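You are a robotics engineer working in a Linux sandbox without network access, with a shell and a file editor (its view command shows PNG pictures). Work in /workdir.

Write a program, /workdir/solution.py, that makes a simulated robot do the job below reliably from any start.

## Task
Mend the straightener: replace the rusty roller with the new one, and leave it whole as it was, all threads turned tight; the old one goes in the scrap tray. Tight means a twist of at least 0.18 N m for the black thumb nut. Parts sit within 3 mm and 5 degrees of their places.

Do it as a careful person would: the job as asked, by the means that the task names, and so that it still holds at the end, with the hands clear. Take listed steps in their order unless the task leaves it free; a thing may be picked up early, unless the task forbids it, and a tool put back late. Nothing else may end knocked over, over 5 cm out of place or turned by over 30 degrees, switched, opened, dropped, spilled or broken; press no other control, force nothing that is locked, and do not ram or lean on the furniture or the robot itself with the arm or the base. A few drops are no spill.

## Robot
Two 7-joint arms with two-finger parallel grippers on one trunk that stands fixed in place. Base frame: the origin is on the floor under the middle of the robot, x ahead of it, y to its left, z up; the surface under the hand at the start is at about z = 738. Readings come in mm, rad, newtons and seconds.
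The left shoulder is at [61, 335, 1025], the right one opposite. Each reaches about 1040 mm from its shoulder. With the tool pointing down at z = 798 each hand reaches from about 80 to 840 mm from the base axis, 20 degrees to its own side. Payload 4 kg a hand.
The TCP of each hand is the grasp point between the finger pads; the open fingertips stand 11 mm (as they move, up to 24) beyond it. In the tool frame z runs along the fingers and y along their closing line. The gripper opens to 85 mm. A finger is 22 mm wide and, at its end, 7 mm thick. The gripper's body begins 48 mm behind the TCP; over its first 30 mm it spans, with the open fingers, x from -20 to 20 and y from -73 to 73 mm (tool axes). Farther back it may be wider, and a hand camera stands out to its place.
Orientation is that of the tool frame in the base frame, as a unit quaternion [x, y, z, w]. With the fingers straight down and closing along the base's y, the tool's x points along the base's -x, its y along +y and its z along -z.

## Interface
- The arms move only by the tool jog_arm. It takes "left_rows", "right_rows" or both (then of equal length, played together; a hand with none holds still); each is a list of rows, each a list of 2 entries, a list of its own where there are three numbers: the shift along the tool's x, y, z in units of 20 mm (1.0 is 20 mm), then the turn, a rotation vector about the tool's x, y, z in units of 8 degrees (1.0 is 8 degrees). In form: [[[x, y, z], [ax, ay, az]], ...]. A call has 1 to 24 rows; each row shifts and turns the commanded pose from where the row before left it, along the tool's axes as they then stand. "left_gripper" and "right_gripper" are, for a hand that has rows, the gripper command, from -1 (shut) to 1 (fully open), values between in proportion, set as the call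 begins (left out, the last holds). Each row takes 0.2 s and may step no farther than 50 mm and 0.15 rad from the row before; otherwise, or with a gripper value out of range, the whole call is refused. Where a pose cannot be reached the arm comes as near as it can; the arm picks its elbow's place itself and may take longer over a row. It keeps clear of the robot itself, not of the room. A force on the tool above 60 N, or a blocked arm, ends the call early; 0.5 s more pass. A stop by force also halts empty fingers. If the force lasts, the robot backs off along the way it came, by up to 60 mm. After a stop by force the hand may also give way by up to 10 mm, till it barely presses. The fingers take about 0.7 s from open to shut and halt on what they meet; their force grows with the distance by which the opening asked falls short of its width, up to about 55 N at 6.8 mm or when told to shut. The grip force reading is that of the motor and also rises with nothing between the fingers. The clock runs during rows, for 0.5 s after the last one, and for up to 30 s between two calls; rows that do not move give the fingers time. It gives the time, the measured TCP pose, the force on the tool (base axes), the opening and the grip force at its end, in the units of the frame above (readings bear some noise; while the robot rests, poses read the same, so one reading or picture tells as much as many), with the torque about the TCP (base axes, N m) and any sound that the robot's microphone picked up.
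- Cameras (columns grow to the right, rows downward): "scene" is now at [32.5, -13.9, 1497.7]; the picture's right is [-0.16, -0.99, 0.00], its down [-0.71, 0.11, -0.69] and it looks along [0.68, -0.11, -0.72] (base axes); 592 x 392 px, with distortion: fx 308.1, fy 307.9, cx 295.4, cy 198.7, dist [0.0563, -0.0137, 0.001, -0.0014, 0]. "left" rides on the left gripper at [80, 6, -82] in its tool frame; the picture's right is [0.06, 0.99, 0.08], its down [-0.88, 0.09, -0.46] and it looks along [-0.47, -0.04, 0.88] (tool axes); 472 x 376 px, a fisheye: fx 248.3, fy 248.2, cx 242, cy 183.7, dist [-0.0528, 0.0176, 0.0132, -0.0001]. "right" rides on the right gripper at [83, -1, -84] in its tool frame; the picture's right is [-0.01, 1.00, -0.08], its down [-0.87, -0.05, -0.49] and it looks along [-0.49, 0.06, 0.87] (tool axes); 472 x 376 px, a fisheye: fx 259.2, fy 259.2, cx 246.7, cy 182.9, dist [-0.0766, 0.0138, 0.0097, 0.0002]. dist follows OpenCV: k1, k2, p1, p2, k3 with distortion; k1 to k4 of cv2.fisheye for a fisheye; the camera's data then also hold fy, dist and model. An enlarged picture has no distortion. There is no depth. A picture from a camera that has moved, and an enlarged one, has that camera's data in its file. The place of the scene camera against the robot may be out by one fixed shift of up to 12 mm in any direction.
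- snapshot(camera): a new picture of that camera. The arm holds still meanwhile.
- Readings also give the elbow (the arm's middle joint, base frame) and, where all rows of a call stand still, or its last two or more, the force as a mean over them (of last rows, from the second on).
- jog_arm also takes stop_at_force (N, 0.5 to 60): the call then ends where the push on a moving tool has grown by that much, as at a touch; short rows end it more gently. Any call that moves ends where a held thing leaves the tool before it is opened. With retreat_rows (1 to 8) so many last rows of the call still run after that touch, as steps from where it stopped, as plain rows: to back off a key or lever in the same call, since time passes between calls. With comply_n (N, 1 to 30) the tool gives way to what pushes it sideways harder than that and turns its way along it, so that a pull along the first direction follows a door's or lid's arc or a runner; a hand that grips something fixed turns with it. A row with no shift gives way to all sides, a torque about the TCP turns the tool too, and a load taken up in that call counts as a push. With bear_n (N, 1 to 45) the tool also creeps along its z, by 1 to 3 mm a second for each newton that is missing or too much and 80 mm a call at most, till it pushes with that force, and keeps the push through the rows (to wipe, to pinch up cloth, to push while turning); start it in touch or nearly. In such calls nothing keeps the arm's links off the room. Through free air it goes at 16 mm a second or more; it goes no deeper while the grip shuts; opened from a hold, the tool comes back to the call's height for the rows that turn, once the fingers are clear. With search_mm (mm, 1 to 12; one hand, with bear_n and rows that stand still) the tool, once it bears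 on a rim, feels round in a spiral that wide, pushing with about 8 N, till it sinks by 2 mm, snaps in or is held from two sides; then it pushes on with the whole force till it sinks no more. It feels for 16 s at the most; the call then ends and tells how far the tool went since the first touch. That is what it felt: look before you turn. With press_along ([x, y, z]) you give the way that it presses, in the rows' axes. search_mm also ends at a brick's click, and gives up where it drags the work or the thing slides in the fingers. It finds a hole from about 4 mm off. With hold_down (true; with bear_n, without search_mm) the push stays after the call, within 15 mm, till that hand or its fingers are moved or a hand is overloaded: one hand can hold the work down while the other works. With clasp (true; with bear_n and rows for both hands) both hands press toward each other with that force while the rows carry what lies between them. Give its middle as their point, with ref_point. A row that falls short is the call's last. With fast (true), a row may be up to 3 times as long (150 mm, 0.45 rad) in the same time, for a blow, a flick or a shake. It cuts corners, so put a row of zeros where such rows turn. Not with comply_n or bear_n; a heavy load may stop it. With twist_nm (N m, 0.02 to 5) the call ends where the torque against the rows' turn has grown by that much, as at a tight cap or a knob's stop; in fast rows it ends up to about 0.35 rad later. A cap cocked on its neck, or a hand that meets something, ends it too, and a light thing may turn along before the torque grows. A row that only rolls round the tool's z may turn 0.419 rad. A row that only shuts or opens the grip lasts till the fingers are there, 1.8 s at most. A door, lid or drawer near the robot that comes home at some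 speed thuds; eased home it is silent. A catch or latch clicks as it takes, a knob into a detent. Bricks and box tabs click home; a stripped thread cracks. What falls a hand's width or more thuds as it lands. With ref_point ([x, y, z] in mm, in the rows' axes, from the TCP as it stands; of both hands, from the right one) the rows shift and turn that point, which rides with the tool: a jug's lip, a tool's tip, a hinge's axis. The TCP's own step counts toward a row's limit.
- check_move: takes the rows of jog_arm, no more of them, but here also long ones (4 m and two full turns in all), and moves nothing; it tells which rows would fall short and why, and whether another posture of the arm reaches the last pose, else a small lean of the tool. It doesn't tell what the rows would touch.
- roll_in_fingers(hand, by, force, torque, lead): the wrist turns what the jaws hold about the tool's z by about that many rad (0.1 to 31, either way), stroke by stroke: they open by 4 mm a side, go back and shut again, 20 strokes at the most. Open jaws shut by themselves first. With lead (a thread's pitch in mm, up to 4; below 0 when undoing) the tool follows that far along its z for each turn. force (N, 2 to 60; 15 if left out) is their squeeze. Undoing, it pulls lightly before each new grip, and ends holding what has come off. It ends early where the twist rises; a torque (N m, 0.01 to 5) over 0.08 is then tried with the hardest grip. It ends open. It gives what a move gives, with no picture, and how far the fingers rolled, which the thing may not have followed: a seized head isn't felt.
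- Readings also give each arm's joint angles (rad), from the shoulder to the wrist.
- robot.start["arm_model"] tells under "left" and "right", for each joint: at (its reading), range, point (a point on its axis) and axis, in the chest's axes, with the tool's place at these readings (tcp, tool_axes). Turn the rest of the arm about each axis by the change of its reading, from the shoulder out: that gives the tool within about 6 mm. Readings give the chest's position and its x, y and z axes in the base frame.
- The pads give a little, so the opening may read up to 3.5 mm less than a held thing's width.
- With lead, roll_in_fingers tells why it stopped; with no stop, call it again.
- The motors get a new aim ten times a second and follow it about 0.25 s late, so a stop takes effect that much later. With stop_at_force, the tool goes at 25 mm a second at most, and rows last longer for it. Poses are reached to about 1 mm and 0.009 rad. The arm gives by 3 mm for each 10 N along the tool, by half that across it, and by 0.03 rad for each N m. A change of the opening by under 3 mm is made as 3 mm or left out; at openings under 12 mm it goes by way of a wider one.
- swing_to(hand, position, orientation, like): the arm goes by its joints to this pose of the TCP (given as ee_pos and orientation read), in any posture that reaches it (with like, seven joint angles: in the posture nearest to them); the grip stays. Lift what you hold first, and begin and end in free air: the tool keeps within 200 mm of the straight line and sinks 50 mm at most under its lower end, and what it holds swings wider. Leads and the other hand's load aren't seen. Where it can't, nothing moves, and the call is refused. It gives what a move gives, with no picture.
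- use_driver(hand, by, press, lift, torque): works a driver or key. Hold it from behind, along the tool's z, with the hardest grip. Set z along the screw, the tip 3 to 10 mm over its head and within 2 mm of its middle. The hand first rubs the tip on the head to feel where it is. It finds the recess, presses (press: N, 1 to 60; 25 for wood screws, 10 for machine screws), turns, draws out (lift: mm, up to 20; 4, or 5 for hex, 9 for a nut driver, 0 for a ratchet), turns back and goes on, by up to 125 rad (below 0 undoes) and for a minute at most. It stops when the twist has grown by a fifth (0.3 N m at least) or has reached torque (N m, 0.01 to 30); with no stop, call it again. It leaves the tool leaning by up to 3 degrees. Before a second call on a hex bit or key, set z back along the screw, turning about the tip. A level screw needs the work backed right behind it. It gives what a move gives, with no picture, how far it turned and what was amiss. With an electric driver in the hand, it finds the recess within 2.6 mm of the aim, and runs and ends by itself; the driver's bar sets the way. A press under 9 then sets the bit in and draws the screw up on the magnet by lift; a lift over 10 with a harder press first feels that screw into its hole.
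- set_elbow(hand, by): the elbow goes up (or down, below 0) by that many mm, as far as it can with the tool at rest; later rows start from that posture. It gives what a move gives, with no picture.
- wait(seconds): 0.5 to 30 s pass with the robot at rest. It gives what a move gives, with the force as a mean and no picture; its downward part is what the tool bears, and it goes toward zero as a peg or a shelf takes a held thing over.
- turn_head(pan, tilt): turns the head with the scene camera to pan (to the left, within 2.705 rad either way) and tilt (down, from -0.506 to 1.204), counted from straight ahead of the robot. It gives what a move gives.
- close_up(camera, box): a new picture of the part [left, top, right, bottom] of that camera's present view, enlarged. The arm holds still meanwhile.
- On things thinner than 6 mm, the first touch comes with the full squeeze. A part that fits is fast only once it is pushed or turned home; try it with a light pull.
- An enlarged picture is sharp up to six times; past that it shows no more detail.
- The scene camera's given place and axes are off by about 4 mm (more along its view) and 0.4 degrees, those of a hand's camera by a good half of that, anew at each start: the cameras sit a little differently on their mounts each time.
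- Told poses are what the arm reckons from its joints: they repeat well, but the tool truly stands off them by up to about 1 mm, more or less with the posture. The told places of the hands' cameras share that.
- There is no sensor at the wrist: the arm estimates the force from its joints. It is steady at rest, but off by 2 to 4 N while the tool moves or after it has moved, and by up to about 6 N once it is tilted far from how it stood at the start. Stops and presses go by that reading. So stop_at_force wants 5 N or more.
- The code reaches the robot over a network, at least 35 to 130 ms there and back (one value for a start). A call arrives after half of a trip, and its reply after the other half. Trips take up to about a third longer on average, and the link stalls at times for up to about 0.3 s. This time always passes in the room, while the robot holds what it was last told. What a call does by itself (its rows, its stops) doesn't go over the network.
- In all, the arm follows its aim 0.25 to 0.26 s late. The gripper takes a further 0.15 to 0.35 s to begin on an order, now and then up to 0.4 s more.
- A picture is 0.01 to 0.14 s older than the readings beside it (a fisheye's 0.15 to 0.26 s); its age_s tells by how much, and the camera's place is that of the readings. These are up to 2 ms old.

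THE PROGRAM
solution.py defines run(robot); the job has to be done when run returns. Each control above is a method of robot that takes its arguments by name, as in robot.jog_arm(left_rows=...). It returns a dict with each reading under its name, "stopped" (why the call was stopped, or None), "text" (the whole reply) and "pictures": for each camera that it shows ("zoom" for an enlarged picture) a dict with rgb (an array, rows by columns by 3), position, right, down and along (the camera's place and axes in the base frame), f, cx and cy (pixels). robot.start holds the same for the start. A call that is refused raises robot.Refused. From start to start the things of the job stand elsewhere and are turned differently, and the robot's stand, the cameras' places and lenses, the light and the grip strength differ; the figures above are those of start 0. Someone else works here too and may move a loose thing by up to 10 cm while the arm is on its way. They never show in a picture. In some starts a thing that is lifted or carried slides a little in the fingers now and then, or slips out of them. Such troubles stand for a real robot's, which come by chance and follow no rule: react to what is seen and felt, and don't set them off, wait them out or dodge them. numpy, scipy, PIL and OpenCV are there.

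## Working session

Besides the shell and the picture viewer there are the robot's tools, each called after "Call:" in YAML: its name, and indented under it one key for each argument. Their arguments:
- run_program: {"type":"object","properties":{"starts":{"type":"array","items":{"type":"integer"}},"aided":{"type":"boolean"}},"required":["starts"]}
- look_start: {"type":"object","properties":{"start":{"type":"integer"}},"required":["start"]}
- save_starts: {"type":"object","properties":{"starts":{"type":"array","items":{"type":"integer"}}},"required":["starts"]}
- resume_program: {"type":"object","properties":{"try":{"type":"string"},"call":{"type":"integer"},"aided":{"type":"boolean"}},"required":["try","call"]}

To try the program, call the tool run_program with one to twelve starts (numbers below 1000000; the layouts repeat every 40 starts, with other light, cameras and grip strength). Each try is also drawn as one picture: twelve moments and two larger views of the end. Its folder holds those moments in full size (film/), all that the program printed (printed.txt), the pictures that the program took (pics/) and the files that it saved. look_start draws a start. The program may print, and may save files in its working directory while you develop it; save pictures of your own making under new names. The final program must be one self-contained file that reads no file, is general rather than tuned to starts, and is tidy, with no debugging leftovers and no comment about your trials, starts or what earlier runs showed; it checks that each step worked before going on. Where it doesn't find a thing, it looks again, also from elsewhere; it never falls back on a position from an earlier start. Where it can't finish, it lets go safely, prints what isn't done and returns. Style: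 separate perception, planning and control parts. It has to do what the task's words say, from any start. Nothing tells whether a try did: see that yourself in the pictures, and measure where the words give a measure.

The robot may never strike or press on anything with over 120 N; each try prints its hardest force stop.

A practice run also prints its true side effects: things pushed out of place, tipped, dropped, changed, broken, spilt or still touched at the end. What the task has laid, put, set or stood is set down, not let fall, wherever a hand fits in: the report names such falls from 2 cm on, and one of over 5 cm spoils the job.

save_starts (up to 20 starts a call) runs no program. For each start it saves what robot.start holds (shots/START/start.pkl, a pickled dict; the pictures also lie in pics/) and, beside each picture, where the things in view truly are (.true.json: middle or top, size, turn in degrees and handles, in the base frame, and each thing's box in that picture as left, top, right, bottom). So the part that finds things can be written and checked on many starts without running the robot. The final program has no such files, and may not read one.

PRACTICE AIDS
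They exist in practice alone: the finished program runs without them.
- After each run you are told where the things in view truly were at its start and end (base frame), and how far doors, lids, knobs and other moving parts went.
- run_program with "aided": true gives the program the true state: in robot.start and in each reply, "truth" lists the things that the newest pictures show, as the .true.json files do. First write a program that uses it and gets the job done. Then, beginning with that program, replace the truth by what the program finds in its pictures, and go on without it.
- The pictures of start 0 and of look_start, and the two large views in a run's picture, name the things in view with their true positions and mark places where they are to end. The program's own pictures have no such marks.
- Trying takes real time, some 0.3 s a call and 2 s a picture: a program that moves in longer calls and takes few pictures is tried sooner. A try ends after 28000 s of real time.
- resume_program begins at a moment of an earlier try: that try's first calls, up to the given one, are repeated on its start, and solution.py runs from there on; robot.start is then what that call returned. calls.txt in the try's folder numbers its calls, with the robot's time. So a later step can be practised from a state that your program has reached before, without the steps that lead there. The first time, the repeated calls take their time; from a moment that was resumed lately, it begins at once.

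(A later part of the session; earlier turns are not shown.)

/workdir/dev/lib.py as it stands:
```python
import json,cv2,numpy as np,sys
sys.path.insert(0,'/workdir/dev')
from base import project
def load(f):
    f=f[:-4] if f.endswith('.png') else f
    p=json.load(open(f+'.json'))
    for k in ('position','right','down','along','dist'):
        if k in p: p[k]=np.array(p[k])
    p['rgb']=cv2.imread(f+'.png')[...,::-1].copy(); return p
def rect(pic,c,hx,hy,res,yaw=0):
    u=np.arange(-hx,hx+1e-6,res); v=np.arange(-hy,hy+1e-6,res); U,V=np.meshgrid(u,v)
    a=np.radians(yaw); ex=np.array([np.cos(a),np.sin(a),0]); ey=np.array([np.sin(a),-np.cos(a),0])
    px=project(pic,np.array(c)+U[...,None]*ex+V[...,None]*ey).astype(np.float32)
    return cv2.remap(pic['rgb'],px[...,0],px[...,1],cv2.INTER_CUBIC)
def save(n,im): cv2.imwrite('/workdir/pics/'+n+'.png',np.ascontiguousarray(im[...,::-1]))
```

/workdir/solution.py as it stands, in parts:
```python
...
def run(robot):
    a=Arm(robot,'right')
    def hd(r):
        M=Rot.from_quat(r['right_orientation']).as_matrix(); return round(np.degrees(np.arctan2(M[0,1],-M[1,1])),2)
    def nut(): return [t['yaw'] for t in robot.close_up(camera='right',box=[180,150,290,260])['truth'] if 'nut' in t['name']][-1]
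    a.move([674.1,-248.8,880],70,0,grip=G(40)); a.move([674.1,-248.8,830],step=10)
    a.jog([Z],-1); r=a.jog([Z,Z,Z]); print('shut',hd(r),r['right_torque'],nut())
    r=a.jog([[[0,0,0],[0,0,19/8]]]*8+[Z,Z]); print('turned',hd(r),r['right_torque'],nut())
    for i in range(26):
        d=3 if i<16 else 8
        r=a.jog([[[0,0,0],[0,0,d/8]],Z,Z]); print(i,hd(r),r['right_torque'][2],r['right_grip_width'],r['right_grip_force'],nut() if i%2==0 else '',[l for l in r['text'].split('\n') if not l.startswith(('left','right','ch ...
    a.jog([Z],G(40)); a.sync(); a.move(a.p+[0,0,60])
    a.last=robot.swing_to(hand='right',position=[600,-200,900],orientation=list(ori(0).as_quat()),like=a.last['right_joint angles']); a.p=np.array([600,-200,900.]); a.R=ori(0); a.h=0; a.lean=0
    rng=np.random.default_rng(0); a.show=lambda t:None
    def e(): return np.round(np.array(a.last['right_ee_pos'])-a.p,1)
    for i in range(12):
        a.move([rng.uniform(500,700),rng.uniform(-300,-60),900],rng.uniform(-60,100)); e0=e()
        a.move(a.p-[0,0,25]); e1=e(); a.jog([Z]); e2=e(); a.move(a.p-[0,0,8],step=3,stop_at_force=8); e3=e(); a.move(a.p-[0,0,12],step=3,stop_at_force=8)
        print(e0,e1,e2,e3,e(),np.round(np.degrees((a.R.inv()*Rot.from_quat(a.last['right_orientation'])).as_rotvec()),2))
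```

Call:
run_program:
  starts: [0]
  aided: true

```text
start 0: the program crashed; ended at 51 s after 49 calls; force stops 0; side effects: none; picture: runs/013_start0/film.png
truly, at the start (base frame, mm): roller middle [671.0, -329.0, 745.0], turned -80.0 degrees; roller middle [684.0, -141.0, 775.0], turned -102.0 degrees; roller middle [672.0, -192.0, 775.0], turned -102.0 degrees; yellow top plate middle [691.0, -169.0, 798.0], turned -102.0 degrees; black thumb nut middle [709.0, -90.0, 813.0], turned -167.0 degrees; black thumb nut middle [674.0, -249.0, 813.0], turned 63.0 degrees; scrap top [807.0, -26.0, 742.0], turned -90.0 degrees
truly, at the end (base frame, mm): roller middle [671.0, -329.0, 745.0], turned -80.0 degrees; roller middle [684.0, -141.0, 775.0], turned -102.0 degrees; brass spacer middle [684.0, -141.0, 787.0], turned -102.0 degrees; roller middle [672.0, -192.0, 775.0], turned -102.0 degrees; brass spacer middle [672.0, -192.0, 787.0], turned -102.0 degrees; yellow top plate middle [691.0, -169.0, 798.0], turned -102.0 degrees; black thumb nut middle [709.0, -90.0, 813.0], turned -167.0 degrees; black thumb nut middle [674.0, -249.0, 812.0], turned 144.0 degrees; scrap top [807.0, -26.0, 742.0], turned -90.0 degrees; scrap tray middle [807.0, -26.0, 753.0], turned -90.0 degrees; leaflet middle [980.0, -160.0, 875.0], turned -104.0 degrees
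move [ 674.4 -249.   879.3] err [ 0.3 -0.2 -0.7] [ 0.13 -0.19  0.36]  F [0.0, 0.1, 0.1] T [-0.05, -0.01, 0.0] w 40.3 0.0 q [ 0.11  0.88 -0.04  1.03  0.04  1.24  1.06] t 7.3
move [ 674.1 -249.1  829. ] err [-0.  -0.3 -1. ] [ 0.07 -0.09 -0.05]  F [-0.5, -0.4, 0.4] T [0.05, -0.11, 0.04] w 40.3 0.0 q [ 0.11  0.93 -0.04  1.09  0.04  1.12  1.07] t 9.1
shut 70.05 [0.01, -0.08, 0.07] 63.0
turned -82.46 [-0.04, -0.16, 0.05] -90.0
0 -85.22 0.05 23.0 55.2 -93.0 []
1 -88.54 0.04 23.0 55.0  []
2 -91.3 0.01 23.0 54.6 -99.0 []
3 -94.3 -0.05 23.0 54.5  []
4 -97.22 0.01 23.0 54.7 -105.0 []
5 -100.23 0.03 23.0 54.2  []
6 -102.91 0.03 23.0 54.0 -112.0 []
7 -105.94 0.01 23.0 54.0  []
8 -108.96 0.03 23.0 54.2 -118.0 []
9 -112.02 0.04 23.0 54.7  []
10 -115.16 -0.01 23.0 54.6 -124.0 []
11 -117.99 0.05 23.0 54.3  []
12 -121.08 0.0 23.0 54.6 -131.0 []
13 -123.95 -0.03 23.0 54.3  []
14 -127.02 -0.03 23.0 54.6 -137.0 []
15 -129.84 0.05 23.0 55.1  []
16 -138.06 0.03 23.0 54.4 -148.0 []
17 -145.92 -0.03 23.0 54.8  []
18 -153.99 0.0 23.0 54.9 -165.0 []
19 -162.05 0.0 23.0 54.8  []
20 -169.9 -0.04 22.7 54.3 179.0 []
21 -178.17 -0.08 22.7 54.2  []
22 173.81 -0.07 22.7 54.7 162.0 []
23 165.75 0.03 22.7 54.9  []
24 157.85 -0.04 22.7 54.5 146.0 []
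25 155.51 0.06 22.7 54.7  []
move [ 673.7 -248.2  861.7] err [ -0.3   0.5 -25.5] [-0.02 -0.22 -0.36]  F [-0.4, -0.7, 0.0] T [0.04, -0.2, -0.04] w 40.3 0.2 q [ 0.62  1.38  1.76  1.09 -1.48  1.82 -3.06] t 51.2
      ['right hand out of reach, approached as far as the arm can: row 2 (row 2: joint 7 at its end (1 is at the shoulder); short by 28.0 mm and 0.0 rad)']
Traceback (most recent call last):
  File "solution.py", line 87, in run
    a.jog([Z],G(40)); a.sync(); a.move(a.p+[0,0,60])
                                ~~~~~~^^^^^^^^^^^^^^
  File "solution.py", line 63, in move
    assert np.linalg.norm(s.p-r[s.side+'_ee_pos'])<6
           ^^^^^^^^^^^^^^^^^^^^^^^^^^^^^^^^^^^^^^^^^
AssertionError
```

```bash
cd /workdir; d=$(ls -d runs/* | tail -1); head -20 $d/printed.txt
```

```text
move [ 674.4 -249.   879.3] err [ 0.3 -0.2 -0.7] [ 0.13 -0.19  0.36]  F [0.0, 0.1, 0.1] T [-0.05, -0.01, 0.0] w 40.3 0.0 q [ 0.11  0.88 -0.04  1.03  0.04  1.24  1.06] t 7.3
move [ 674.1 -249.1  829. ] err [-0.  -0.3 -1. ] [ 0.07 -0.09 -0.05]  F [-0.5, -0.4, 0.4] T [0.05, -0.11, 0.04] w 40.3 0.0 q [ 0.11  0.93 -0.04  1.09  0.04  1.12  1.07] t 9.1
shut 70.05 [0.01, -0.08, 0.07] 63.0
turned -82.46 [-0.04, -0.16, 0.05] -90.0
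0 -85.22 0.05 23.0 55.2 -93.0 []
1 -88.54 0.04 23.0 55.0  []
2 -91.3 0.01 23.0 54.6 -99.0 []
3 -94.3 -0.05 23.0 54.5  []
4 -97.22 0.01 23.0 54.7 -105.0 []
5 -100.23 0.03 23.0 54.2  []
6 -102.91 0.03 23.0 54.0 -112.0 []
7 -105.94 0.01 23.0 54.0  []
8 -108.96 0.03 23.0 54.2 -118.0 []
9 -112.02 0.04 23.0 54.7  []
10 -115.16 -0.01 23.0 54.6 -124.0 []
11 -117.99 0.05 23.0 54.3  []
12 -121.08 0.0 23.0 54.6 -131.0 []
13 -123.95 -0.03 23.0 54.3  []
14 -127.02 -0.03 23.0 54.6 -137.0 []
15 -129.84 0.05 23.0 55.1  []
```

```bash
cd /workdir; sed -i 's/674.1,-248.8,880\],70/597,-238.3,880],70/; s/674.1,-248.8,830/597,-238.3,839/; s/\[0,0,19\/8\]\]\]\*8/[0,0,-3\/8]]]*4/' solution.py
```

```text
(no output)
```

Call:
run_program:
  starts: [7]
  aided: true

```text
start 7: the program ran to its end; ended at 124 s after 109 calls; force stops 0; side effects: none; picture: runs/014_start7/film.png
truly, at the start (base frame, mm): roller middle [597.0, -115.0, 779.0], turned -97.0 degrees; roller middle [524.0, -97.0, 745.0], turned -92.0 degrees; yellow top plate middle [608.0, -147.0, 806.0], turned -97.0 degrees; black thumb nut middle [620.0, -56.0, 821.0], turned -97.0 degrees; black thumb nut middle [597.0, -238.0, 821.0], turned -97.0 degrees; rusty roller middle [589.0, -175.0, 779.0], turned -97.0 degrees; scrap top [681.0, 181.0, 741.0], turned -65.0 degrees; scrap tray middle [681.0, 181.0, 752.0], turned -65.0 degrees
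truly, at the end (base frame, mm): roller middle [631.0, -90.0, 779.0], turned -97.0 degrees; brass spacer middle [631.0, -90.0, 793.0], turned -97.0 degrees; roller middle [624.0, -149.0, 779.0], turned -97.0 degrees; brass spacer middle [624.0, -149.0, 793.0], turned -97.0 degrees; roller middle [616.0, -208.0, 779.0], turned -97.0 degrees; brass spacer middle [616.0, -208.0, 793.0], turned -97.0 degrees; roller middle [597.0, -115.0, 779.0], turned -97.0 degrees; roller middle [524.0, -97.0, 745.0], turned -92.0 degrees; yellow top plate middle [608.0, -147.0, 805.0], turned -97.0 degrees; black thumb nut middle [620.0, -56.0, 821.0], turned -97.0 degrees; black thumb nut middle [597.0, -238.0, 821.0], turned -156.0 degrees; rusty roller middle [589.0, -175.0, 779.0], turned -97.0 degrees; scrap top [681.0, 181.0, 741.0], turned -65.0 degrees; leaflet middle [798.0, -226.0, 877.0], turned -91.0 degrees; scrap tray middle [681.0, 181.0, 752.0], turned -65.0 degrees
  0.76 -0.46  1.37  0.34  1.09  0.8 ] t 3.4
move [ 596.8 -237.6  839. ] err [-0.2  0.7 -0. ] [ 0.12  0.23 -0.3 ]  F [0.4, -1.1, 0.5] T [0.16, -0.07, 0.12] w 40.2 0.2 q [-0.08  0.81 -0.44  1.42  0.37  1.    0.78] t 4.9
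shut 69.8 [-0.02, 0.13, 0.18] -97.0
turned 81.97 [0.02, 0.06, 0.02] -85.0
0 79.13 -0.02 25.9 72.0 -88.0 []
1 76.35 0.08 25.9 71.6  []
2 73.17 0.15 25.9 71.8 -94.0 []
3 70.21 0.12 25.9 71.7  []
4 67.16 0.13 25.9 71.9 -99.0 []
5 64.27 0.12 25.9 72.1  []
6 61.18 0.13 25.9 72.0 -105.0 []
7 58.15 0.24 25.9 71.9  []
8 55.44 0.01 25.5 71.1 -111.0 []
9 52.36 0.23 25.5 71.6  []
10 49.54 0.37 25.5 71.6 -116.0 []
11 46.41 0.32 25.5 72.0  []
12 43.54 0.23 25.5 71.7 -122.0 []
13 40.6 0.21 25.5 71.7  []
14 37.56 0.24 25.5 71.7 -127.0 []
15 34.55 0.28 25.5 71.5  []
16 26.82 0.58 25.9 71.6 -137.0 []
17 19.23 0.56 25.9 71.5  []
18 11.14 0.87 25.9 72.2 -150.0 []
19 2.98 0.74 26.2 72.3  []
20 -5.16 0.09 26.2 71.2 -154.0 []
21 -13.78 -0.14 26.2 71.6  []
22 -21.09 0.58 25.9 71.7 -155.0 []
23 -28.96 0.4 26.2 71.6  []
24 -37.3 0.25 26.2 71.8 -156.0 []
25 -45.65 0.12 26.2 72.1  []
move [ 596.6 -237.6  899.8] err [-0.4  0.5  0.5] [-0.04  0.    0.  ]  F [0.9, 0.0, -1.3] T [-0.02, 0.12, -0.03] w 40.2 0.0 q [ 0.22  0.68  0.1   1.36 -0.07  1.1  -0.91] t 42.4
[ 0.2 -0.1  0.2] [0.1 0.2 0.6] [-0.2  0.1  0.3] [-0.3  0.2 -0.4] [ 0.4  0.2 -0.4] [ 0.2  -0.1  -0.11]
[-0.1 -0.1 -0.6] [ 0.2  0.4 -0.3] [ 0.1  0.5 -0. ] [ 0.3  0.4 -0.2] [-0.5 -0.1 -0.2] [ 0.24 -0.09 -0.15]
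[0.6 0.2 0.3] [ 0.5  0.4 -0.4] [ 0.3 -0.1 -0.7] [ 0.6  0.3 -1.1] [-0.1 -0.4 -1. ] [ 0.22  0.05 -0.09]
[ 0.4  0.8 -0.4] [1.  0.4 1.2] [0.6 0.2 0.2] [-0.  -0.  -0.2] [ 0.3  0.2 -0.4] [-0.04  0.16 -0.13]
[ 0.7  0.1 -0.6] [0.5 0.4 0.1] [ 0.2  0.2 -0.4] [ 0.5  0.  -0.6] [ 0.6  0.6 -0.7] [ 0.05 -0.1   0.03]
[ 0.4  0.  -0.5] [ 0.6 -0.2 -1.2] [ 0.5 -0.1 -0.8] [ 0.8  0.2 -1.7] [ 0.6  0.5 -0.9] [-0.03  0.11 -0.08]
[-0.   0.6 -0.8] [ 0.5  0.2 -1.5] [ 0.5  0.3 -1. ] [ 0.1 -0.5 -1.2] [ 0.4  0.2 -1. ] [-0.05 -0.1   0.07]
[ 0.4 -0.1 -0.3] [ 0.7  0.6 -0.2] [ 0.8  0.4 -0.2] [ 0.5  0.3 -0.9] [ 0.7  0.1 -0.4] [-0.   -0.   -0.14]
[0.7 0.1 0.1] [ 0.3  0.8 -0.6] [ 0.2  0.4 -0.7] [ 0.6  0.3 -1.1] [ 0.9  0.3 -1.2] [0.07 0.09 0.15]
[-0.2  0.6 -1.3] [0.6 0.5 0. ] [ 0.5  0.5 -1.1] [ 0.4  0.5 -0.8] [ 0.1  0.5 -1.8] [-0.11 -0.04 -0.23]
[ 1.  -0.4 -0.2] [ 0.7  0.8 -0.6] [ 0.6  0.6 -0.9] [ 0.8  0.6 -1.2] [ 0.5 -0.1 -0.9] [-0.14  0.29  0.04]
[ 0.8  0.3 -1.4] [ 0.6 -0.2 -0.1] [ 0.2 -0.1 -1.8] [ 0.6  0.  -1.9] [ 0.3  0.1 -1.2] [-0.21  0.25 -0.15]
```

```bash
cd /workdir
mkdir -p src; cat > src/a_head.py <<'E'
"""Mend the wire straightener: swap its rusty roller for the new one.

The straightener is taken apart (thumb nuts, top plate, one spacer), the rusty
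roller goes in the scrap tray, and all is put back in the leaflet's order.
Lengths are in mm and angles in degrees; points are in the base frame unless
said otherwise.
"""
import itertools
from dataclasses import dataclass, replace

import cv2
import numpy as np
from scipy.optimize import least_squares
from scipy.spatial.transform import Rotation

UP = np.array([0.0, 0.0, 1.0])


class Trouble(Exception):
    """A step could not be done."""


def about_z(angle):
    return Rotation.from_euler("z", angle, degrees=True).as_matrix()


def about_y(angle):
    return Rotation.from_euler("y", angle, degrees=True).as_matrix()


def bearing(vector):
    return np.degrees(np.arctan2(vector[1], vector[0]))


def nearest_turn(angle, to, period=360.0):
    """The angle, moved by whole periods to lie nearest to another."""
    return to + (angle - to + period / 2) % period - period / 2


def at_height(point, z):
    return np.array([point[0], point[1], z], float)


def flat_distance(a, b):
    return float(np.hypot(a[0] - b[0], a[1] - b[1]))


# =============================================================================
# The straightener's proportions. Its true size is measured, as one scale.
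# Its own axes: x along the plate, y toward the row of three rollers, z up.
# =============================================================================

SEATS = np.array([[-56, 14.4, 0], [56, 14.4, 0], [0, 14.4, 0], [-28, -14.4, 0], [28, -14.4, 0]])
STUDS = np.array([[-86.0, 0, 0], [86.0, 0, 0]])
PLATE_LENGTH, PLATE_WIDTH, PLATE_THICKNESS = 196.0, 44.0, 11.0
PIN_HOLE, STUD_HOLE = 4.75, 3.5
ROLLER_FOOT, SPACER_FOOT, PLATE_FOOT, PLATE_TOP = 32.0, 47.0, 58.5, 69.5
PIN_TOP, STUD_TOP = 65.0, 78.0
THREAD_PITCH = 1.0
TRAY_RIM = 29.0


@dataclass(frozen=True)
class Ring:
    """A round part with a bore, and how its surface looks."""
    radius: float
    bore: float
    height: float
    finish: str

    def scaled(self, scale):
        return Ring(self.radius * scale, self.bore * scale, self.height * scale, self.finish)


NUT = Ring(12.3, 3.5, 18.0, "black")
SPACER = Ring(9.0, 4.75, 10.4, "brass")
NEW_ROLLER = Ring(15.0, 4.75, 15.0, "steel")
RUSTY_ROLLER = Ring(15.0, 4.75, 15.0, "rust")


@dataclass(frozen=True)
class PlatePose:
    """The middle of the plate's top face, its axes and its scale."""
    top: np.ndarray
    axes: np.ndarray
    scale: float

    @property
    def yaw(self):
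        return bearing(self.axes[:, 0])

    def points(self, local):
        return self.top + self.scale * np.asarray(local, float) @ self.axes.T


E
cat > src/b_percept.py <<'E'
# =============================================================================
# Perception
# =============================================================================

class View:
    """A picture together with the pose of the camera that took it."""

    def __init__(self, picture, position=None, axes=None):
        self.picture = picture
        self.rgb = np.asarray(picture["rgb"], np.float32)
        self.position = np.array(picture["position"] if position is None else position, float)
        self.axes = np.column_stack([picture[k] for k in ("right", "down", "along")]) if axes is None else axes

    def project(self, points):
        x, y, z = np.moveaxis((np.asarray(points, float) - self.position) @ self.axes, -1, 0)
        model, d = self.picture.get("model"), self.picture.get("dist")
        if model == "fisheye":
            r = np.hypot(x, y) + 1e-9
            t = np.arctan2(r, z)
            gain = t * (1 + d[0] * t**2 + d[1] * t**4 + d[2] * t**6 + d[3] * t**8) / r
            x, y = x * gain, y * gain
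        else:
            x, y = x / np.maximum(z, 1.0), y / np.maximum(z, 1.0)
            if d is not None:
                r2 = np.minimum(x * x + y * y, 3.0)
                gain = 1 + d[0] * r2 + d[1] * r2**2 + d[4] * r2**3
                x, y = (x * gain + 2 * d[2] * x * y + d[3] * (r2 + 2 * x * x),
                        y * gain + 2 * d[3] * x * y + d[2] * (r2 + 2 * y * y))
        f = self.picture["f"]
        return np.stack([self.picture["cx"] + f * x, self.picture["cy"] + self.picture.get("fy", f) * y], -1)

    def shows(self, points):
        pixels = self.project(points)
        return np.all((pixels >= 1) & (pixels <= np.array(self.rgb.shape[1::-1]) - 2), -1)

    def colours(self, points):
        """The colours at a two-dimensional array of points."""
        pixels = self.project(points).astype(np.float32)
        return cv2.remap(self.rgb, pixels, None, cv2.INTER_CUBIC, borderMode=cv2.BORDER_REPLICATE).clip(0, 255)

    def pixel_size(self, point):
        """The mm that one pixel covers on a level surface at this point."""
        a, b, c = self.project(point + np.array([[0, 0, 0], [1, 0, 0], [0, 1, 0]]))
        return float(max(abs(np.linalg.det([b - a, c - a])), 1e-2) ** -0.5)

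    def box_round(self, points):
        """A box of this picture, square if it fits, that holds the points."""
        size = np.array(self.rgb.shape[1::-1])
        pixels = self.project(points).clip(0, size)
        half = np.minimum(max(np.ptp(pixels, axis=0).max() / 2, size[0] / 12), size / 2)
        middle = np.clip((pixels.min(0) + pixels.max(0)) / 2, half, size - half)
        return [int(round(v)) for v in (*(middle - half), *(middle + half))]


class TopView:
    """A picture redrawn as a square patch of a level plane, seen from straight above."""

    def __init__(self, view, centre, half, finest=0.12):
        self.centre = np.array(centre, float)
        self.step = max(view.pixel_size(self.centre) * 0.85, half / 400, finest)
        self.count = int(half / self.step)
        index = np.arange(2 * self.count + 1)
        self.grid = self.point(np.stack(np.meshgrid(index, index), -1))
        self.rgb = view.colours(self.grid)
        self.shown = view.shows(self.grid)
        self.edges = None

    def point(self, cell):
        flat = (np.asarray(cell, float) - self.count) * self.step
        return self.centre + np.concatenate([flat, np.zeros_like(flat[..., :1])], -1)

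    def cell(self, point):
        cell = np.round((np.asarray(point) - self.centre)[..., :2] / self.step + self.count)
        return cell.clip(0, 2 * self.count).astype(int)

    def edge_directions(self):
        """Edge directions as doubled-angle unit vectors, fading out where there is only grain."""
        if self.edges is None:
            image = cv2.GaussianBlur(np.sqrt(self.rgb + 4), (0, 0), 0.9)
            gx, gy = (cv2.Sobel(image, cv2.CV_32F, *order, scale=1 / 8) for order in ((1, 0), (0, 1)))
            xx, yy, xy = (gx * gx).sum(-1), (gy * gy).sum(-1), (gx * gy).sum(-1)
            weight = self.shown / (xx + yy + 0.015)
            self.edges = (xx - yy) * weight, 2 * xy * weight
        return self.edges

    def circle_scores(self, radius):
        """For each cell, the share of a circle round it that runs along edges."""
        r = radius / self.step
        span = np.arange(-int(r + 3), int(r + 3) + 1)
        x, y = np.meshgrid(span, span)
        band = np.exp(-(np.hypot(x, y) - r) ** 2)
        kernel = band / band.sum() * np.exp(2j * np.arctan2(y, x))
        return sum(cv2.filter2D(field, -1, part, borderType=cv2.BORDER_CONSTANT)
                   for field, part in zip(self.edge_directions(), (kernel.real, kernel.imag)))

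    def peaks(self, scores, spacing, most):
        """The best local maxima, as (score, point)."""
        size = 2 * max(1, int(spacing / self.step)) + 1
        rows, columns = np.nonzero((scores >= cv2.dilate(scores, np.ones((size, size)))) & (scores > 0.1))
        order = np.argsort(-scores[rows, columns])[:most]
        return [(float(scores[rows[i], columns[i]]), self.point((columns[i], rows[i]))) for i in order]


def spokes(count):
    angles = np.linspace(0, 2 * np.pi, count, endpoint=False)
    return np.stack([np.cos(angles), np.sin(angles), np.zeros(count)], -1)


def outline(centre, radius):
    return np.asarray(centre, float) + radius * spokes(12)


def band_colours(view, centre, inner, outer):
    """The colours of a level ring-shaped band."""
    return view.colours(centre + np.linspace(inner, outer, 5)[:, None, None] * spokes(48)).reshape(-1, 3)


def is_yellow(rgb):
    r, g, b = np.moveaxis(rgb, -1, 0)
    return (r > 60) & (g > 0.55 * r) & (g < 1.12 * r) & (b < 0.72 * g)


def is_red(rgb):
    r, g, b = np.moveaxis(rgb, -1, 0)
    return (r > 60) & (g < 0.55 * r) & (b < 0.6 * r) & (g - b < 0.2 * r)


def is_brown(rgb):
    r, g, b = np.moveaxis(rgb, -1, 0)
    return (r > 25) & (g < 0.8 * r) & (b < 0.7 * r) & (r - g > 0.7 * (g - b))


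def has_finish(view, top, ring):
    """Whether the face at this place has the part's colour, judged against its surroundings."""
    face = np.median(band_colours(view, top, ring.bore + 1, ring.radius - 1), axis=0) + 1
    table = np.median(band_colours(view, top, ring.radius + 8, ring.radius + 25), axis=0) + 1
    brightness = face.sum() / table.sum()
    r, g, b = face / table
    if ring.finish == "black":
        return brightness < 0.8 and b > 0.7 * r
    if ring.finish == "steel":
        return brightness > 0.4 and 0.75 * r < b < 1.3 * r
    if ring.finish == "brass":
        return b < 0.8 * g or face.min() > 200
    return b < 0.85 * r and g < 0.9 * r


def centre_on_edges(view, centre, radii):
    """Move the centre of concentric level circles till they lie on the picture's edges."""
    centre = np.array(centre, float)
    pixel = max(view.pixel_size(centre), 0.12)
    rays = spokes(60)
    for reach in (5 * pixel, 3 * pixel):
        offsets = np.arange(-reach - pixel, reach + pixel, pixel / 4)
        nearness = np.exp(-(offsets / reach) ** 2)
        found, strengths = [], []
        for radius in radii:
            profile = np.sqrt(view.colours(centre + rays[:, None] * (radius + offsets)[:, None]) + 4)
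            slope = np.linalg.norm(np.gradient(cv2.GaussianBlur(profile, (13, 1), 2.5), axis=1), axis=-1)
            best = (slope * nearness).argmax(1)
            found.append(offsets[best])
            strengths.append(np.minimum(slope[np.arange(len(rays)), best] / 0.08, 1.0))
        found, strengths = np.array(found), np.array(strengths)
        fit = least_squares(lambda p: (strengths * (rays[:, :2] @ p[:2] + p[2:, None] - found)).ravel(),
                            np.zeros(2 + len(radii)), loss="soft_l1", f_scale=0.3 * pixel)
        centre[:2] += fit.x[:2]
    return centre


def find_rings(view, ring, around, spread, least=0.45):
    """Top faces of upright parts of this kind near a point at that face's height, best first."""
    top = TopView(view, around, spread + ring.radius + 3, finest=0.2)
    rim, bore = top.circle_scores(ring.radius), top.circle_scores(ring.bore)
    scores = np.sqrt(rim.clip(0) * bore.clip(0))
    return [centre_on_edges(view, point, (ring.bore, ring.radius))
            for score, point in top.peaks(scores, ring.radius, 12)
            if score > least and flat_distance(point, around) <= spread]


def pose_of_holes(holes, scale=None):
    """The level plate pose whose pin holes lie nearest to these five points."""
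    model, seen = (points[:, 0] + 1j * points[:, 1] for points in (SEATS, holes))
    turn = np.vdot(model - model.mean(), seen - seen.mean()) / np.sum(abs(model - model.mean()) ** 2)
    axes, scale = about_z(np.degrees(np.angle(turn))), scale or abs(turn)
    return PlatePose(holes.mean(0) - scale * axes @ SEATS.mean(0), axes, scale)


def find_plate_holes(view, around, spread, scale=1.0, doubt=0.2):
    """The five pin holes of a level plate, in the order of SEATS, or None."""
    top = TopView(view, around, spread + 75, finest=0.3)
    size = int(22 / top.step) | 1
    on_yellow = cv2.blur(is_yellow(top.rgb).astype(np.float32), (size, size)) > 0.2
    sizes = scale * np.linspace(1 - 0.6 * doubt, 1 + 0.6 * doubt, 5)
    scores = np.max([top.circle_scores(PIN_HOLE * size) for size in sizes], axis=0) * np.where(on_yellow, 1, 0.6)
    peaks = top.peaks(scores, 5, 40)
    points = np.array([point for _, point in peaks])
    best_score, best = 0.4, None
    for first, second in itertools.permutations(points, 2):
        size = flat_distance(first, second) / (SEATS[1, 0] - SEATS[0, 0])
        if abs(size / scale - 1) > doubt:
            continue
        expected = first + size * (SEATS - SEATS[0]) @ about_z(bearing(second - first)).T
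        gaps = np.linalg.norm(expected[:, None] - points, axis=-1)
        matches = gaps.argmin(1)
        columns, rows = top.cell(expected).T
        score = np.mean([peaks[i][0] for i in matches])
        if gaps.min(1).max() < 1.5 + top.step and on_yellow[rows, columns].sum() >= 2 and score > best_score:
            best_score, best = score, (points[matches], size)
    if best is None:
        return None
    return np.array([centre_on_edges(view, hole, (PIN_HOLE * best[1],)) for hole in best[0]])


def find_tray(view, around, spread):
    """The red tray's rim as (middle, yaw of its long side, length, width), or None."""
    top = TopView(view, around, spread + 90, finest=0.8)
    mask = cv2.morphologyEx((is_red(top.rgb) & top.shown).astype(np.uint8), cv2.MORPH_OPEN, np.ones((3, 3)))
    contours, _ = cv2.findContours(mask, cv2.RETR_EXTERNAL, cv2.CHAIN_APPROX_SIMPLE)
    for contour in sorted(contours, key=cv2.contourArea, reverse=True):
        cell, (length, width), yaw = cv2.minAreaRect(contour)
        if width > length:
            length, width, yaw = width, length, yaw + 90
        if 105 < length * top.step < 175 and 80 < width * top.step < 145:
            return top.point(cell), yaw, length * top.step, width * top.step
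    return None


def rust_shares(view, tops, scale):
    """For each roller, the share of its face outside the spacer that is brown."""
    return [float(is_brown(band_colours(view, top, 11 * scale, 14 * scale)).mean()) for top in tops]


E
cat > dev/t1.py <<'E'
from lib import *
exec(open('../src/a_head.py').read()+open('../src/b_percept.py').read())
k=185.3/196
def dbg(f,ring,c,spread=10):
    v=View(load('../runs/'+f)); ring=ring.scaled(k); c=np.array(c,float)
    top=TopView(v,c,spread+ring.radius+3,finest=.2); a,b=top.circle_scores(ring.radius),top.circle_scores(ring.bore)
    pk=top.peaks(np.sqrt(a.clip(0)*b.clip(0)),ring.radius,3); p=centre_on_edges(v,pk[0][1],(ring.bore,ring.radius))
    rs=np.arange(2,17,.03); prof=np.sqrt(v.colours(p+spokes(90)[:,None]*rs[:,None])+4); g=np.sqrt(np.linalg.norm(np.gradient(prof,axis=1),axis=-1)).mean(0)
    rr=[rs[np.argmax(g*(abs(rs-r)<1))]/k for r in (ring.bore,ring.radius)]
    print(f,ring.finish,'step %.2f'%top.step,[round(s,2) for s,_ in pk],p.round(2),(p-pk[0][1])[:2].round(2),np.round(rr,2),has_finish(v,p,ring))
R='011_start0/pics/%d_zoom'
dbg(R%146,SPACER,[716,-121,792.2]);dbg(R%156,SPACER,[500,-300,747.8]);dbg(R%194,SPACER,[500,-300,747.8]);dbg(R%197,SPACER,[500,-300,747.8])
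dbg(R%163,RUSTY_ROLLER,[716,-121,782.3]);dbg(R%173,RUSTY_ROLLER,[500,-380,752.2])
dbg(R%177,NEW_ROLLER,[671,-329,752.2]);dbg(R%180,NEW_ROLLER,[671,-329,752.2]);dbg(R%189,NEW_ROLLER,[716,-121,782.3])
dbg(R%224,NUT,[591,-331,755]);dbg(R%227,NUT,[591,-331,755])
dbg('004_start0/pics/002_zoom',NEW_ROLLER,[671,-329,752.2],150)
dbg('010_start0/pics/133_right',NEW_ROLLER,[671,-329,752.2],100)
dbg('010_start0/pics/133_right',NUT,[591,-331,755],100)
for f,z,c in (('004_start0/pics/002_zoom',803.5,(691,-169)),('004_start0/pics/006_zoom',803.5,(691,-169)),('004_start0/pics/005_right',803.5,(691,-169)),('008_start0/pics/079_zoom',803.5,(691,-169)),(R%209,748.4,(562,-159)),(R%213,748.4,(562,-159))):
    v=View(load('../runs/'+f)); h=find_plate_holes(v,[*c,z],40)
    if h is None: print(f,None); continue
    p=pose_of_holes(h); print(f,p.top.round(2),round(p.yaw,2),round(p.scale,4),((h-p.top)@p.axes/p.scale)[:,:2].round(2).tolist())
    rs=np.arange(2,7,.03); o=[]
    for q in list(h)+[centre_on_edges(v,s,(STUD_HOLE*k,)) for s in p.points(STUDS)]:
        prof=np.sqrt(v.colours(q+spokes(90)[:,None]*rs[:,None])+4); o.append(rs[np.sqrt(np.linalg.norm(np.gradient(prof,axis=1),axis=-1)).mean(0).argmax()]/p.scale)
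    print('   r',np.round(o,2))
v=View(load('../shots/0/pics/000_scene'))
from scipy.optimize import fsolve
for px,z in (((233,79),1012),((360,84),1012),((231,172),738),((353,177),738),((30,385),0),((62,330),0),((41,316),738)):
    print(px,z,fsolve(lambda q:v.project([*q,z])-px,[600,0]).round())
for s in range(40):
    v=View(load(f'../shots/{s}/pics/000_scene')); t=find_tray(v,[650,50,767],350); tt=[t for t in json.load(open(f'../shots/{s}/pics/000_scene.true.json'))['things'] if t['name']=='scrap']
    print(s,t and ((t[0]-tt[0]['top'])[:2].round().tolist(),round(t[2]),round(t[3])),end='; ')
E
cd dev; python3 t1.py
```

```text
011_start0/pics/146_zoom brass step 0.20 [0.67, 0.23, 0.18] [ 715.21 -118.48  792.2 ] [ 0.01 -0.28] [4.91 8.62] False
011_start0/pics/156_zoom brass step 0.20 [0.89, 0.17, 0.16] [ 502.09 -299.02  747.8 ] [ 0.09 -0.02] [4.46 9.06] True
011_start0/pics/194_zoom brass step 0.20 [0.97, 0.18, 0.13] [ 502.28 -299.    747.8 ] [0.08 0.  ] [4.43 9.03] True
011_start0/pics/197_zoom brass step 0.20 [0.8, 0.16, 0.14] [ 502.24 -296.52  747.8 ] [0.04 0.08] [4.59 8.91] True
011_start0/pics/163_zoom rust step 0.20 [0.47] [ 715.61 -117.98  782.3 ] [0.01 0.02] [ 4.37 15.03] True
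011_start0/pics/173_zoom rust step 0.20 [0.7] [ 501.34 -379.42  752.2 ] [0.14 0.18] [ 4.34 15.03] True
011_start0/pics/177_zoom steel step 0.20 [0.93, 0.11] [ 670.47 -327.01  752.2 ] [ 0.07 -0.01] [ 4.5  15.13] True
011_start0/pics/180_zoom steel step 0.20 [0.73, 0.12, 0.1] [ 669.23 -327.1   752.2 ] [ 0.03 -0.1 ] [ 4.46 14.97] True
011_start0/pics/189_zoom steel step 0.20 [0.64, 0.2, 0.17] [ 715.2  -118.38  782.3 ] [-0.    0.02] [ 4.62 14.87] True
011_start0/pics/224_zoom black step 0.20 [0.81, 0.12, 0.11] [ 589.34 -328.8   755.  ] [-0.06  0.2 ] [ 3.51 12.37] True
011_start0/pics/227_zoom black step 0.20 [0.73, 0.23, 0.14] [ 591.34 -329.07  755.  ] [-0.06 -0.07] [ 3.38 12.27] False
004_start0/pics/002_zoom steel step 0.55 [0.85, 0.51, 0.36] [ 676.07 -325.8   752.2 ] [ 0.16 -0.07] [ 4.21 15.03] True
010_start0/pics/133_right steel step 1.00 [0.94, 0.72, 0.7] [ 673.5  -327.88  752.2 ] [0.49 0.11] [ 4.15 15.06] True
010_start0/pics/133_right black step 1.26 [0.89, 0.87, 0.87] [ 675.03 -325.69  755.  ] [-0.37  0.27] [ 4.15 13.35] False
004_start0/pics/002_zoom [ 697.67 -165.78  803.5 ] -102.47 0.9479 [[-55.99, 14.49], [55.92, 14.47], [-0.01, 14.45], [-27.94, -14.48], [28.02, -14.52]]
   r [4.55 4.52 4.42 4.48 4.58 7.33 7.33]
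004_start0/pics/006_zoom [ 688.46 -170.62  803.5 ] -102.42 0.9471 [[-55.96, 14.45], [55.95, 14.47], [0.0, 14.48], [-27.99, -14.49], [27.99, -14.51]]
   r [4.58 4.58 4.58 4.55 4.52 6.39 6.07]
004_start0/pics/005_right [ 688.88 -170.72  803.5 ] -102.35 0.9496 [[-55.95, 14.43], [55.97, 14.49], [0.03, 14.53], [-27.98, -14.48], [27.94, -14.56]]
   r [4.16 4.16 4.16 4.44 4.29 7.13 6.28]
008_start0/pics/079_zoom [ 693.73 -169.09  803.5 ] -102.5 0.9501 [[-55.95, 14.48], [55.94, 14.5], [-0.05, 14.42], [-27.97, -14.45], [28.04, -14.55]]
   r [4.6  4.63 4.57 4.6  4.54 3.43 3.34]
011_start0/pics/209_zoom [ 560.73 -156.67  748.4 ] -102.36 0.9472 [[-55.95, 14.52], [55.91, 14.46], [-0.03, 14.51], [-27.96, -14.56], [28.03, -14.52]]
   r [4.52 4.33 4.46 4.46 4.36 3.38 3.16]
011_start0/pics/213_zoom [ 561.34 -157.37  748.4 ] -102.34 0.9491 [[-56.01, 14.54], [55.87, 14.45], [0.02, 14.49], [-27.92, -14.57], [28.04, -14.52]]
   r [4.67 4.45 4.54 4.67 4.48 3.15 3.12]
(233, 79) 1012 [1092.   36.]
(360, 84) 1012 [ 990. -385.]
(231, 172) 738 [928.  88.]
(353, 177) 738 [ 831. -353.]
(30, 385) 0 [ 569. 1013.]
(62, 330) 0 [786. 969.]
(41, 316) 738 [459. 546.]
0 ([-3.0, 7.0], 126, 115); 1 ([10.0, 9.0], 142, 111); 2 ([-23.0, -8.0], 128, 112); 3 ([-0.0, -1.0], 132, 111); 4 ([6.0, 3.0], 128, 113); 5 ([-6.0, -8.0], 135, 114); 6 ([-5.0, 17.0], 133, 108); 7 ([-17.0, 5.0], 121, 113); 8 ([4.0, -8.0], 140, 114); 9 ([-11.0, 2.0], 126, 112); 10 ([-14.0, -3.0], 132, 105); 11 ([-2.0, -6.0], 129, 105); 12 ([-11.0, -3.0], 131, 111); 13 ([-4.0, -7.0], 138, 105); 14 ([-7.0, 11.0], 125, 116); 15 ([-9.0, 4.0], 110, 108); 16 None; 17 ([-3.0, -1.0], 127, 110); 18 ([-9.0, 2.0], 125, 110); 19 ([15.0, -2.0], 132, 108); 20 ([8.0, 1.0], 125, 110); 21 ([-8.0, 0.0], 124, 104); 22 ([1.0, 0.0], 135, 116); 23 ([-28.0, 6.0], 135,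 112); 24 ([-2.0, 8.0], 125, 109); 25 ([-14.0, -1.0], 123, 106); 26 ([-5.0, -3.0], 141, 106); 27 ([-15.0, 3.0], 133, 103); 28 None; 29 ([7.0, -12.0], 131, 113); 30 ([-6.0, -1.0], 126, 116); 31 ([-0.0, -9.0], 122, 107); 32 ([16.0, 7.0], 135, 119); 33 ([-5.0, -5.0], 120, 114); 34 ([-12.0, 6.0], 128, 109); 35 ([6.0, -1.0], 146, 101); 36 ([-3.0, 2.0], 132, 100); 37 ([5.0, 2.0], 133, 113); 38 ([-8.0, 0.0], 124, 111); 39 ([6.0, -1.0], 133, 103); 
```

```bash
cd /workdir && ls -la . src dev runs
```

```text
.:
total 44
drwxr-xr-x  8 agent agent 4096 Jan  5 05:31 .
drwxr-xr-x 22 root  root  4096 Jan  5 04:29 ..
drwxr-xr-x  2 agent agent 4096 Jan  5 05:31 dev
drwxr-xr-x  2 agent agent 4096 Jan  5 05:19 pics
drwxr-xr-x 13 agent agent 4096 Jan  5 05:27 runs
drwxr-xr-x 52 agent agent 4096 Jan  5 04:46 shots
-rw-r--r--  1 agent agent 5348 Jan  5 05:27 solution.py
drwxr-xr-x  2 agent agent 4096 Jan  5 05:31 src
drwxr-xr-x  3 agent agent 4096 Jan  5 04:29 start0

dev:
total 36
drwxr-xr-x 2 agent agent 4096 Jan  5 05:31 .
drwxr-xr-x 8 agent agent 4096 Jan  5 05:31 ..
-rw-r--r-- 1 agent agent 3736 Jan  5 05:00 base.py
-rw-r--r-- 1 agent agent  889 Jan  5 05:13 geo.py
-rw-r--r-- 1 agent agent  793 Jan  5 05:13 lib.py
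-rw-r--r-- 1 agent agent  653 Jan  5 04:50 mont.py
-rw-r--r-- 1 agent agent 2777 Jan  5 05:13 prop.py
-rw-r--r-- 1 agent agent  592 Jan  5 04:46 summ.py
-rw-r--r-- 1 agent agent 2799 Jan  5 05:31 t1.py

runs:
total 52
drwxr-xr-x 13 agent agent 4096 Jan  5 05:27 .
drwxr-xr-x  8 agent agent 4096 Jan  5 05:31 ..
drwxr-xr-x  3 agent agent 4096 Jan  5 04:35 002_start1
drwxr-xr-x  4 agent agent 4096 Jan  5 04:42 004_start0
drwxr-xr-x  4 agent agent 4096 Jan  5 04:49 006_start0
drwxr-xr-x  4 agent agent 4096 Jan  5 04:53 007_start0
drwxr-xr-x  4 agent agent 4096 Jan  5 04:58 008_start0
drwxr-xr-x  3 agent agent 4096 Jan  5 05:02 009_start0
drwxr-xr-x  4 agent agent 4096 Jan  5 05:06 010_start0
drwxr-xr-x  4 agent agent 4096 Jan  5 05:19 011_start0
drwxr-xr-x  4 agent agent 4096 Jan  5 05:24 012_start0
drwxr-xr-x  4 agent agent 4096 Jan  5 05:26 013_start0
drwxr-xr-x  4 agent agent 4096 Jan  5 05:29 014_start7

src:
total 24
drwxr-xr-x 2 agent agent  4096 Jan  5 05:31 .
drwxr-xr-x 8 agent agent  4096 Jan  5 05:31 ..
-rw-r--r-- 1 agent agent  2706 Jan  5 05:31 a_head.py
-rw-r--r-- 1 agent agent 11274 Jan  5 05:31 b_percept.py
```

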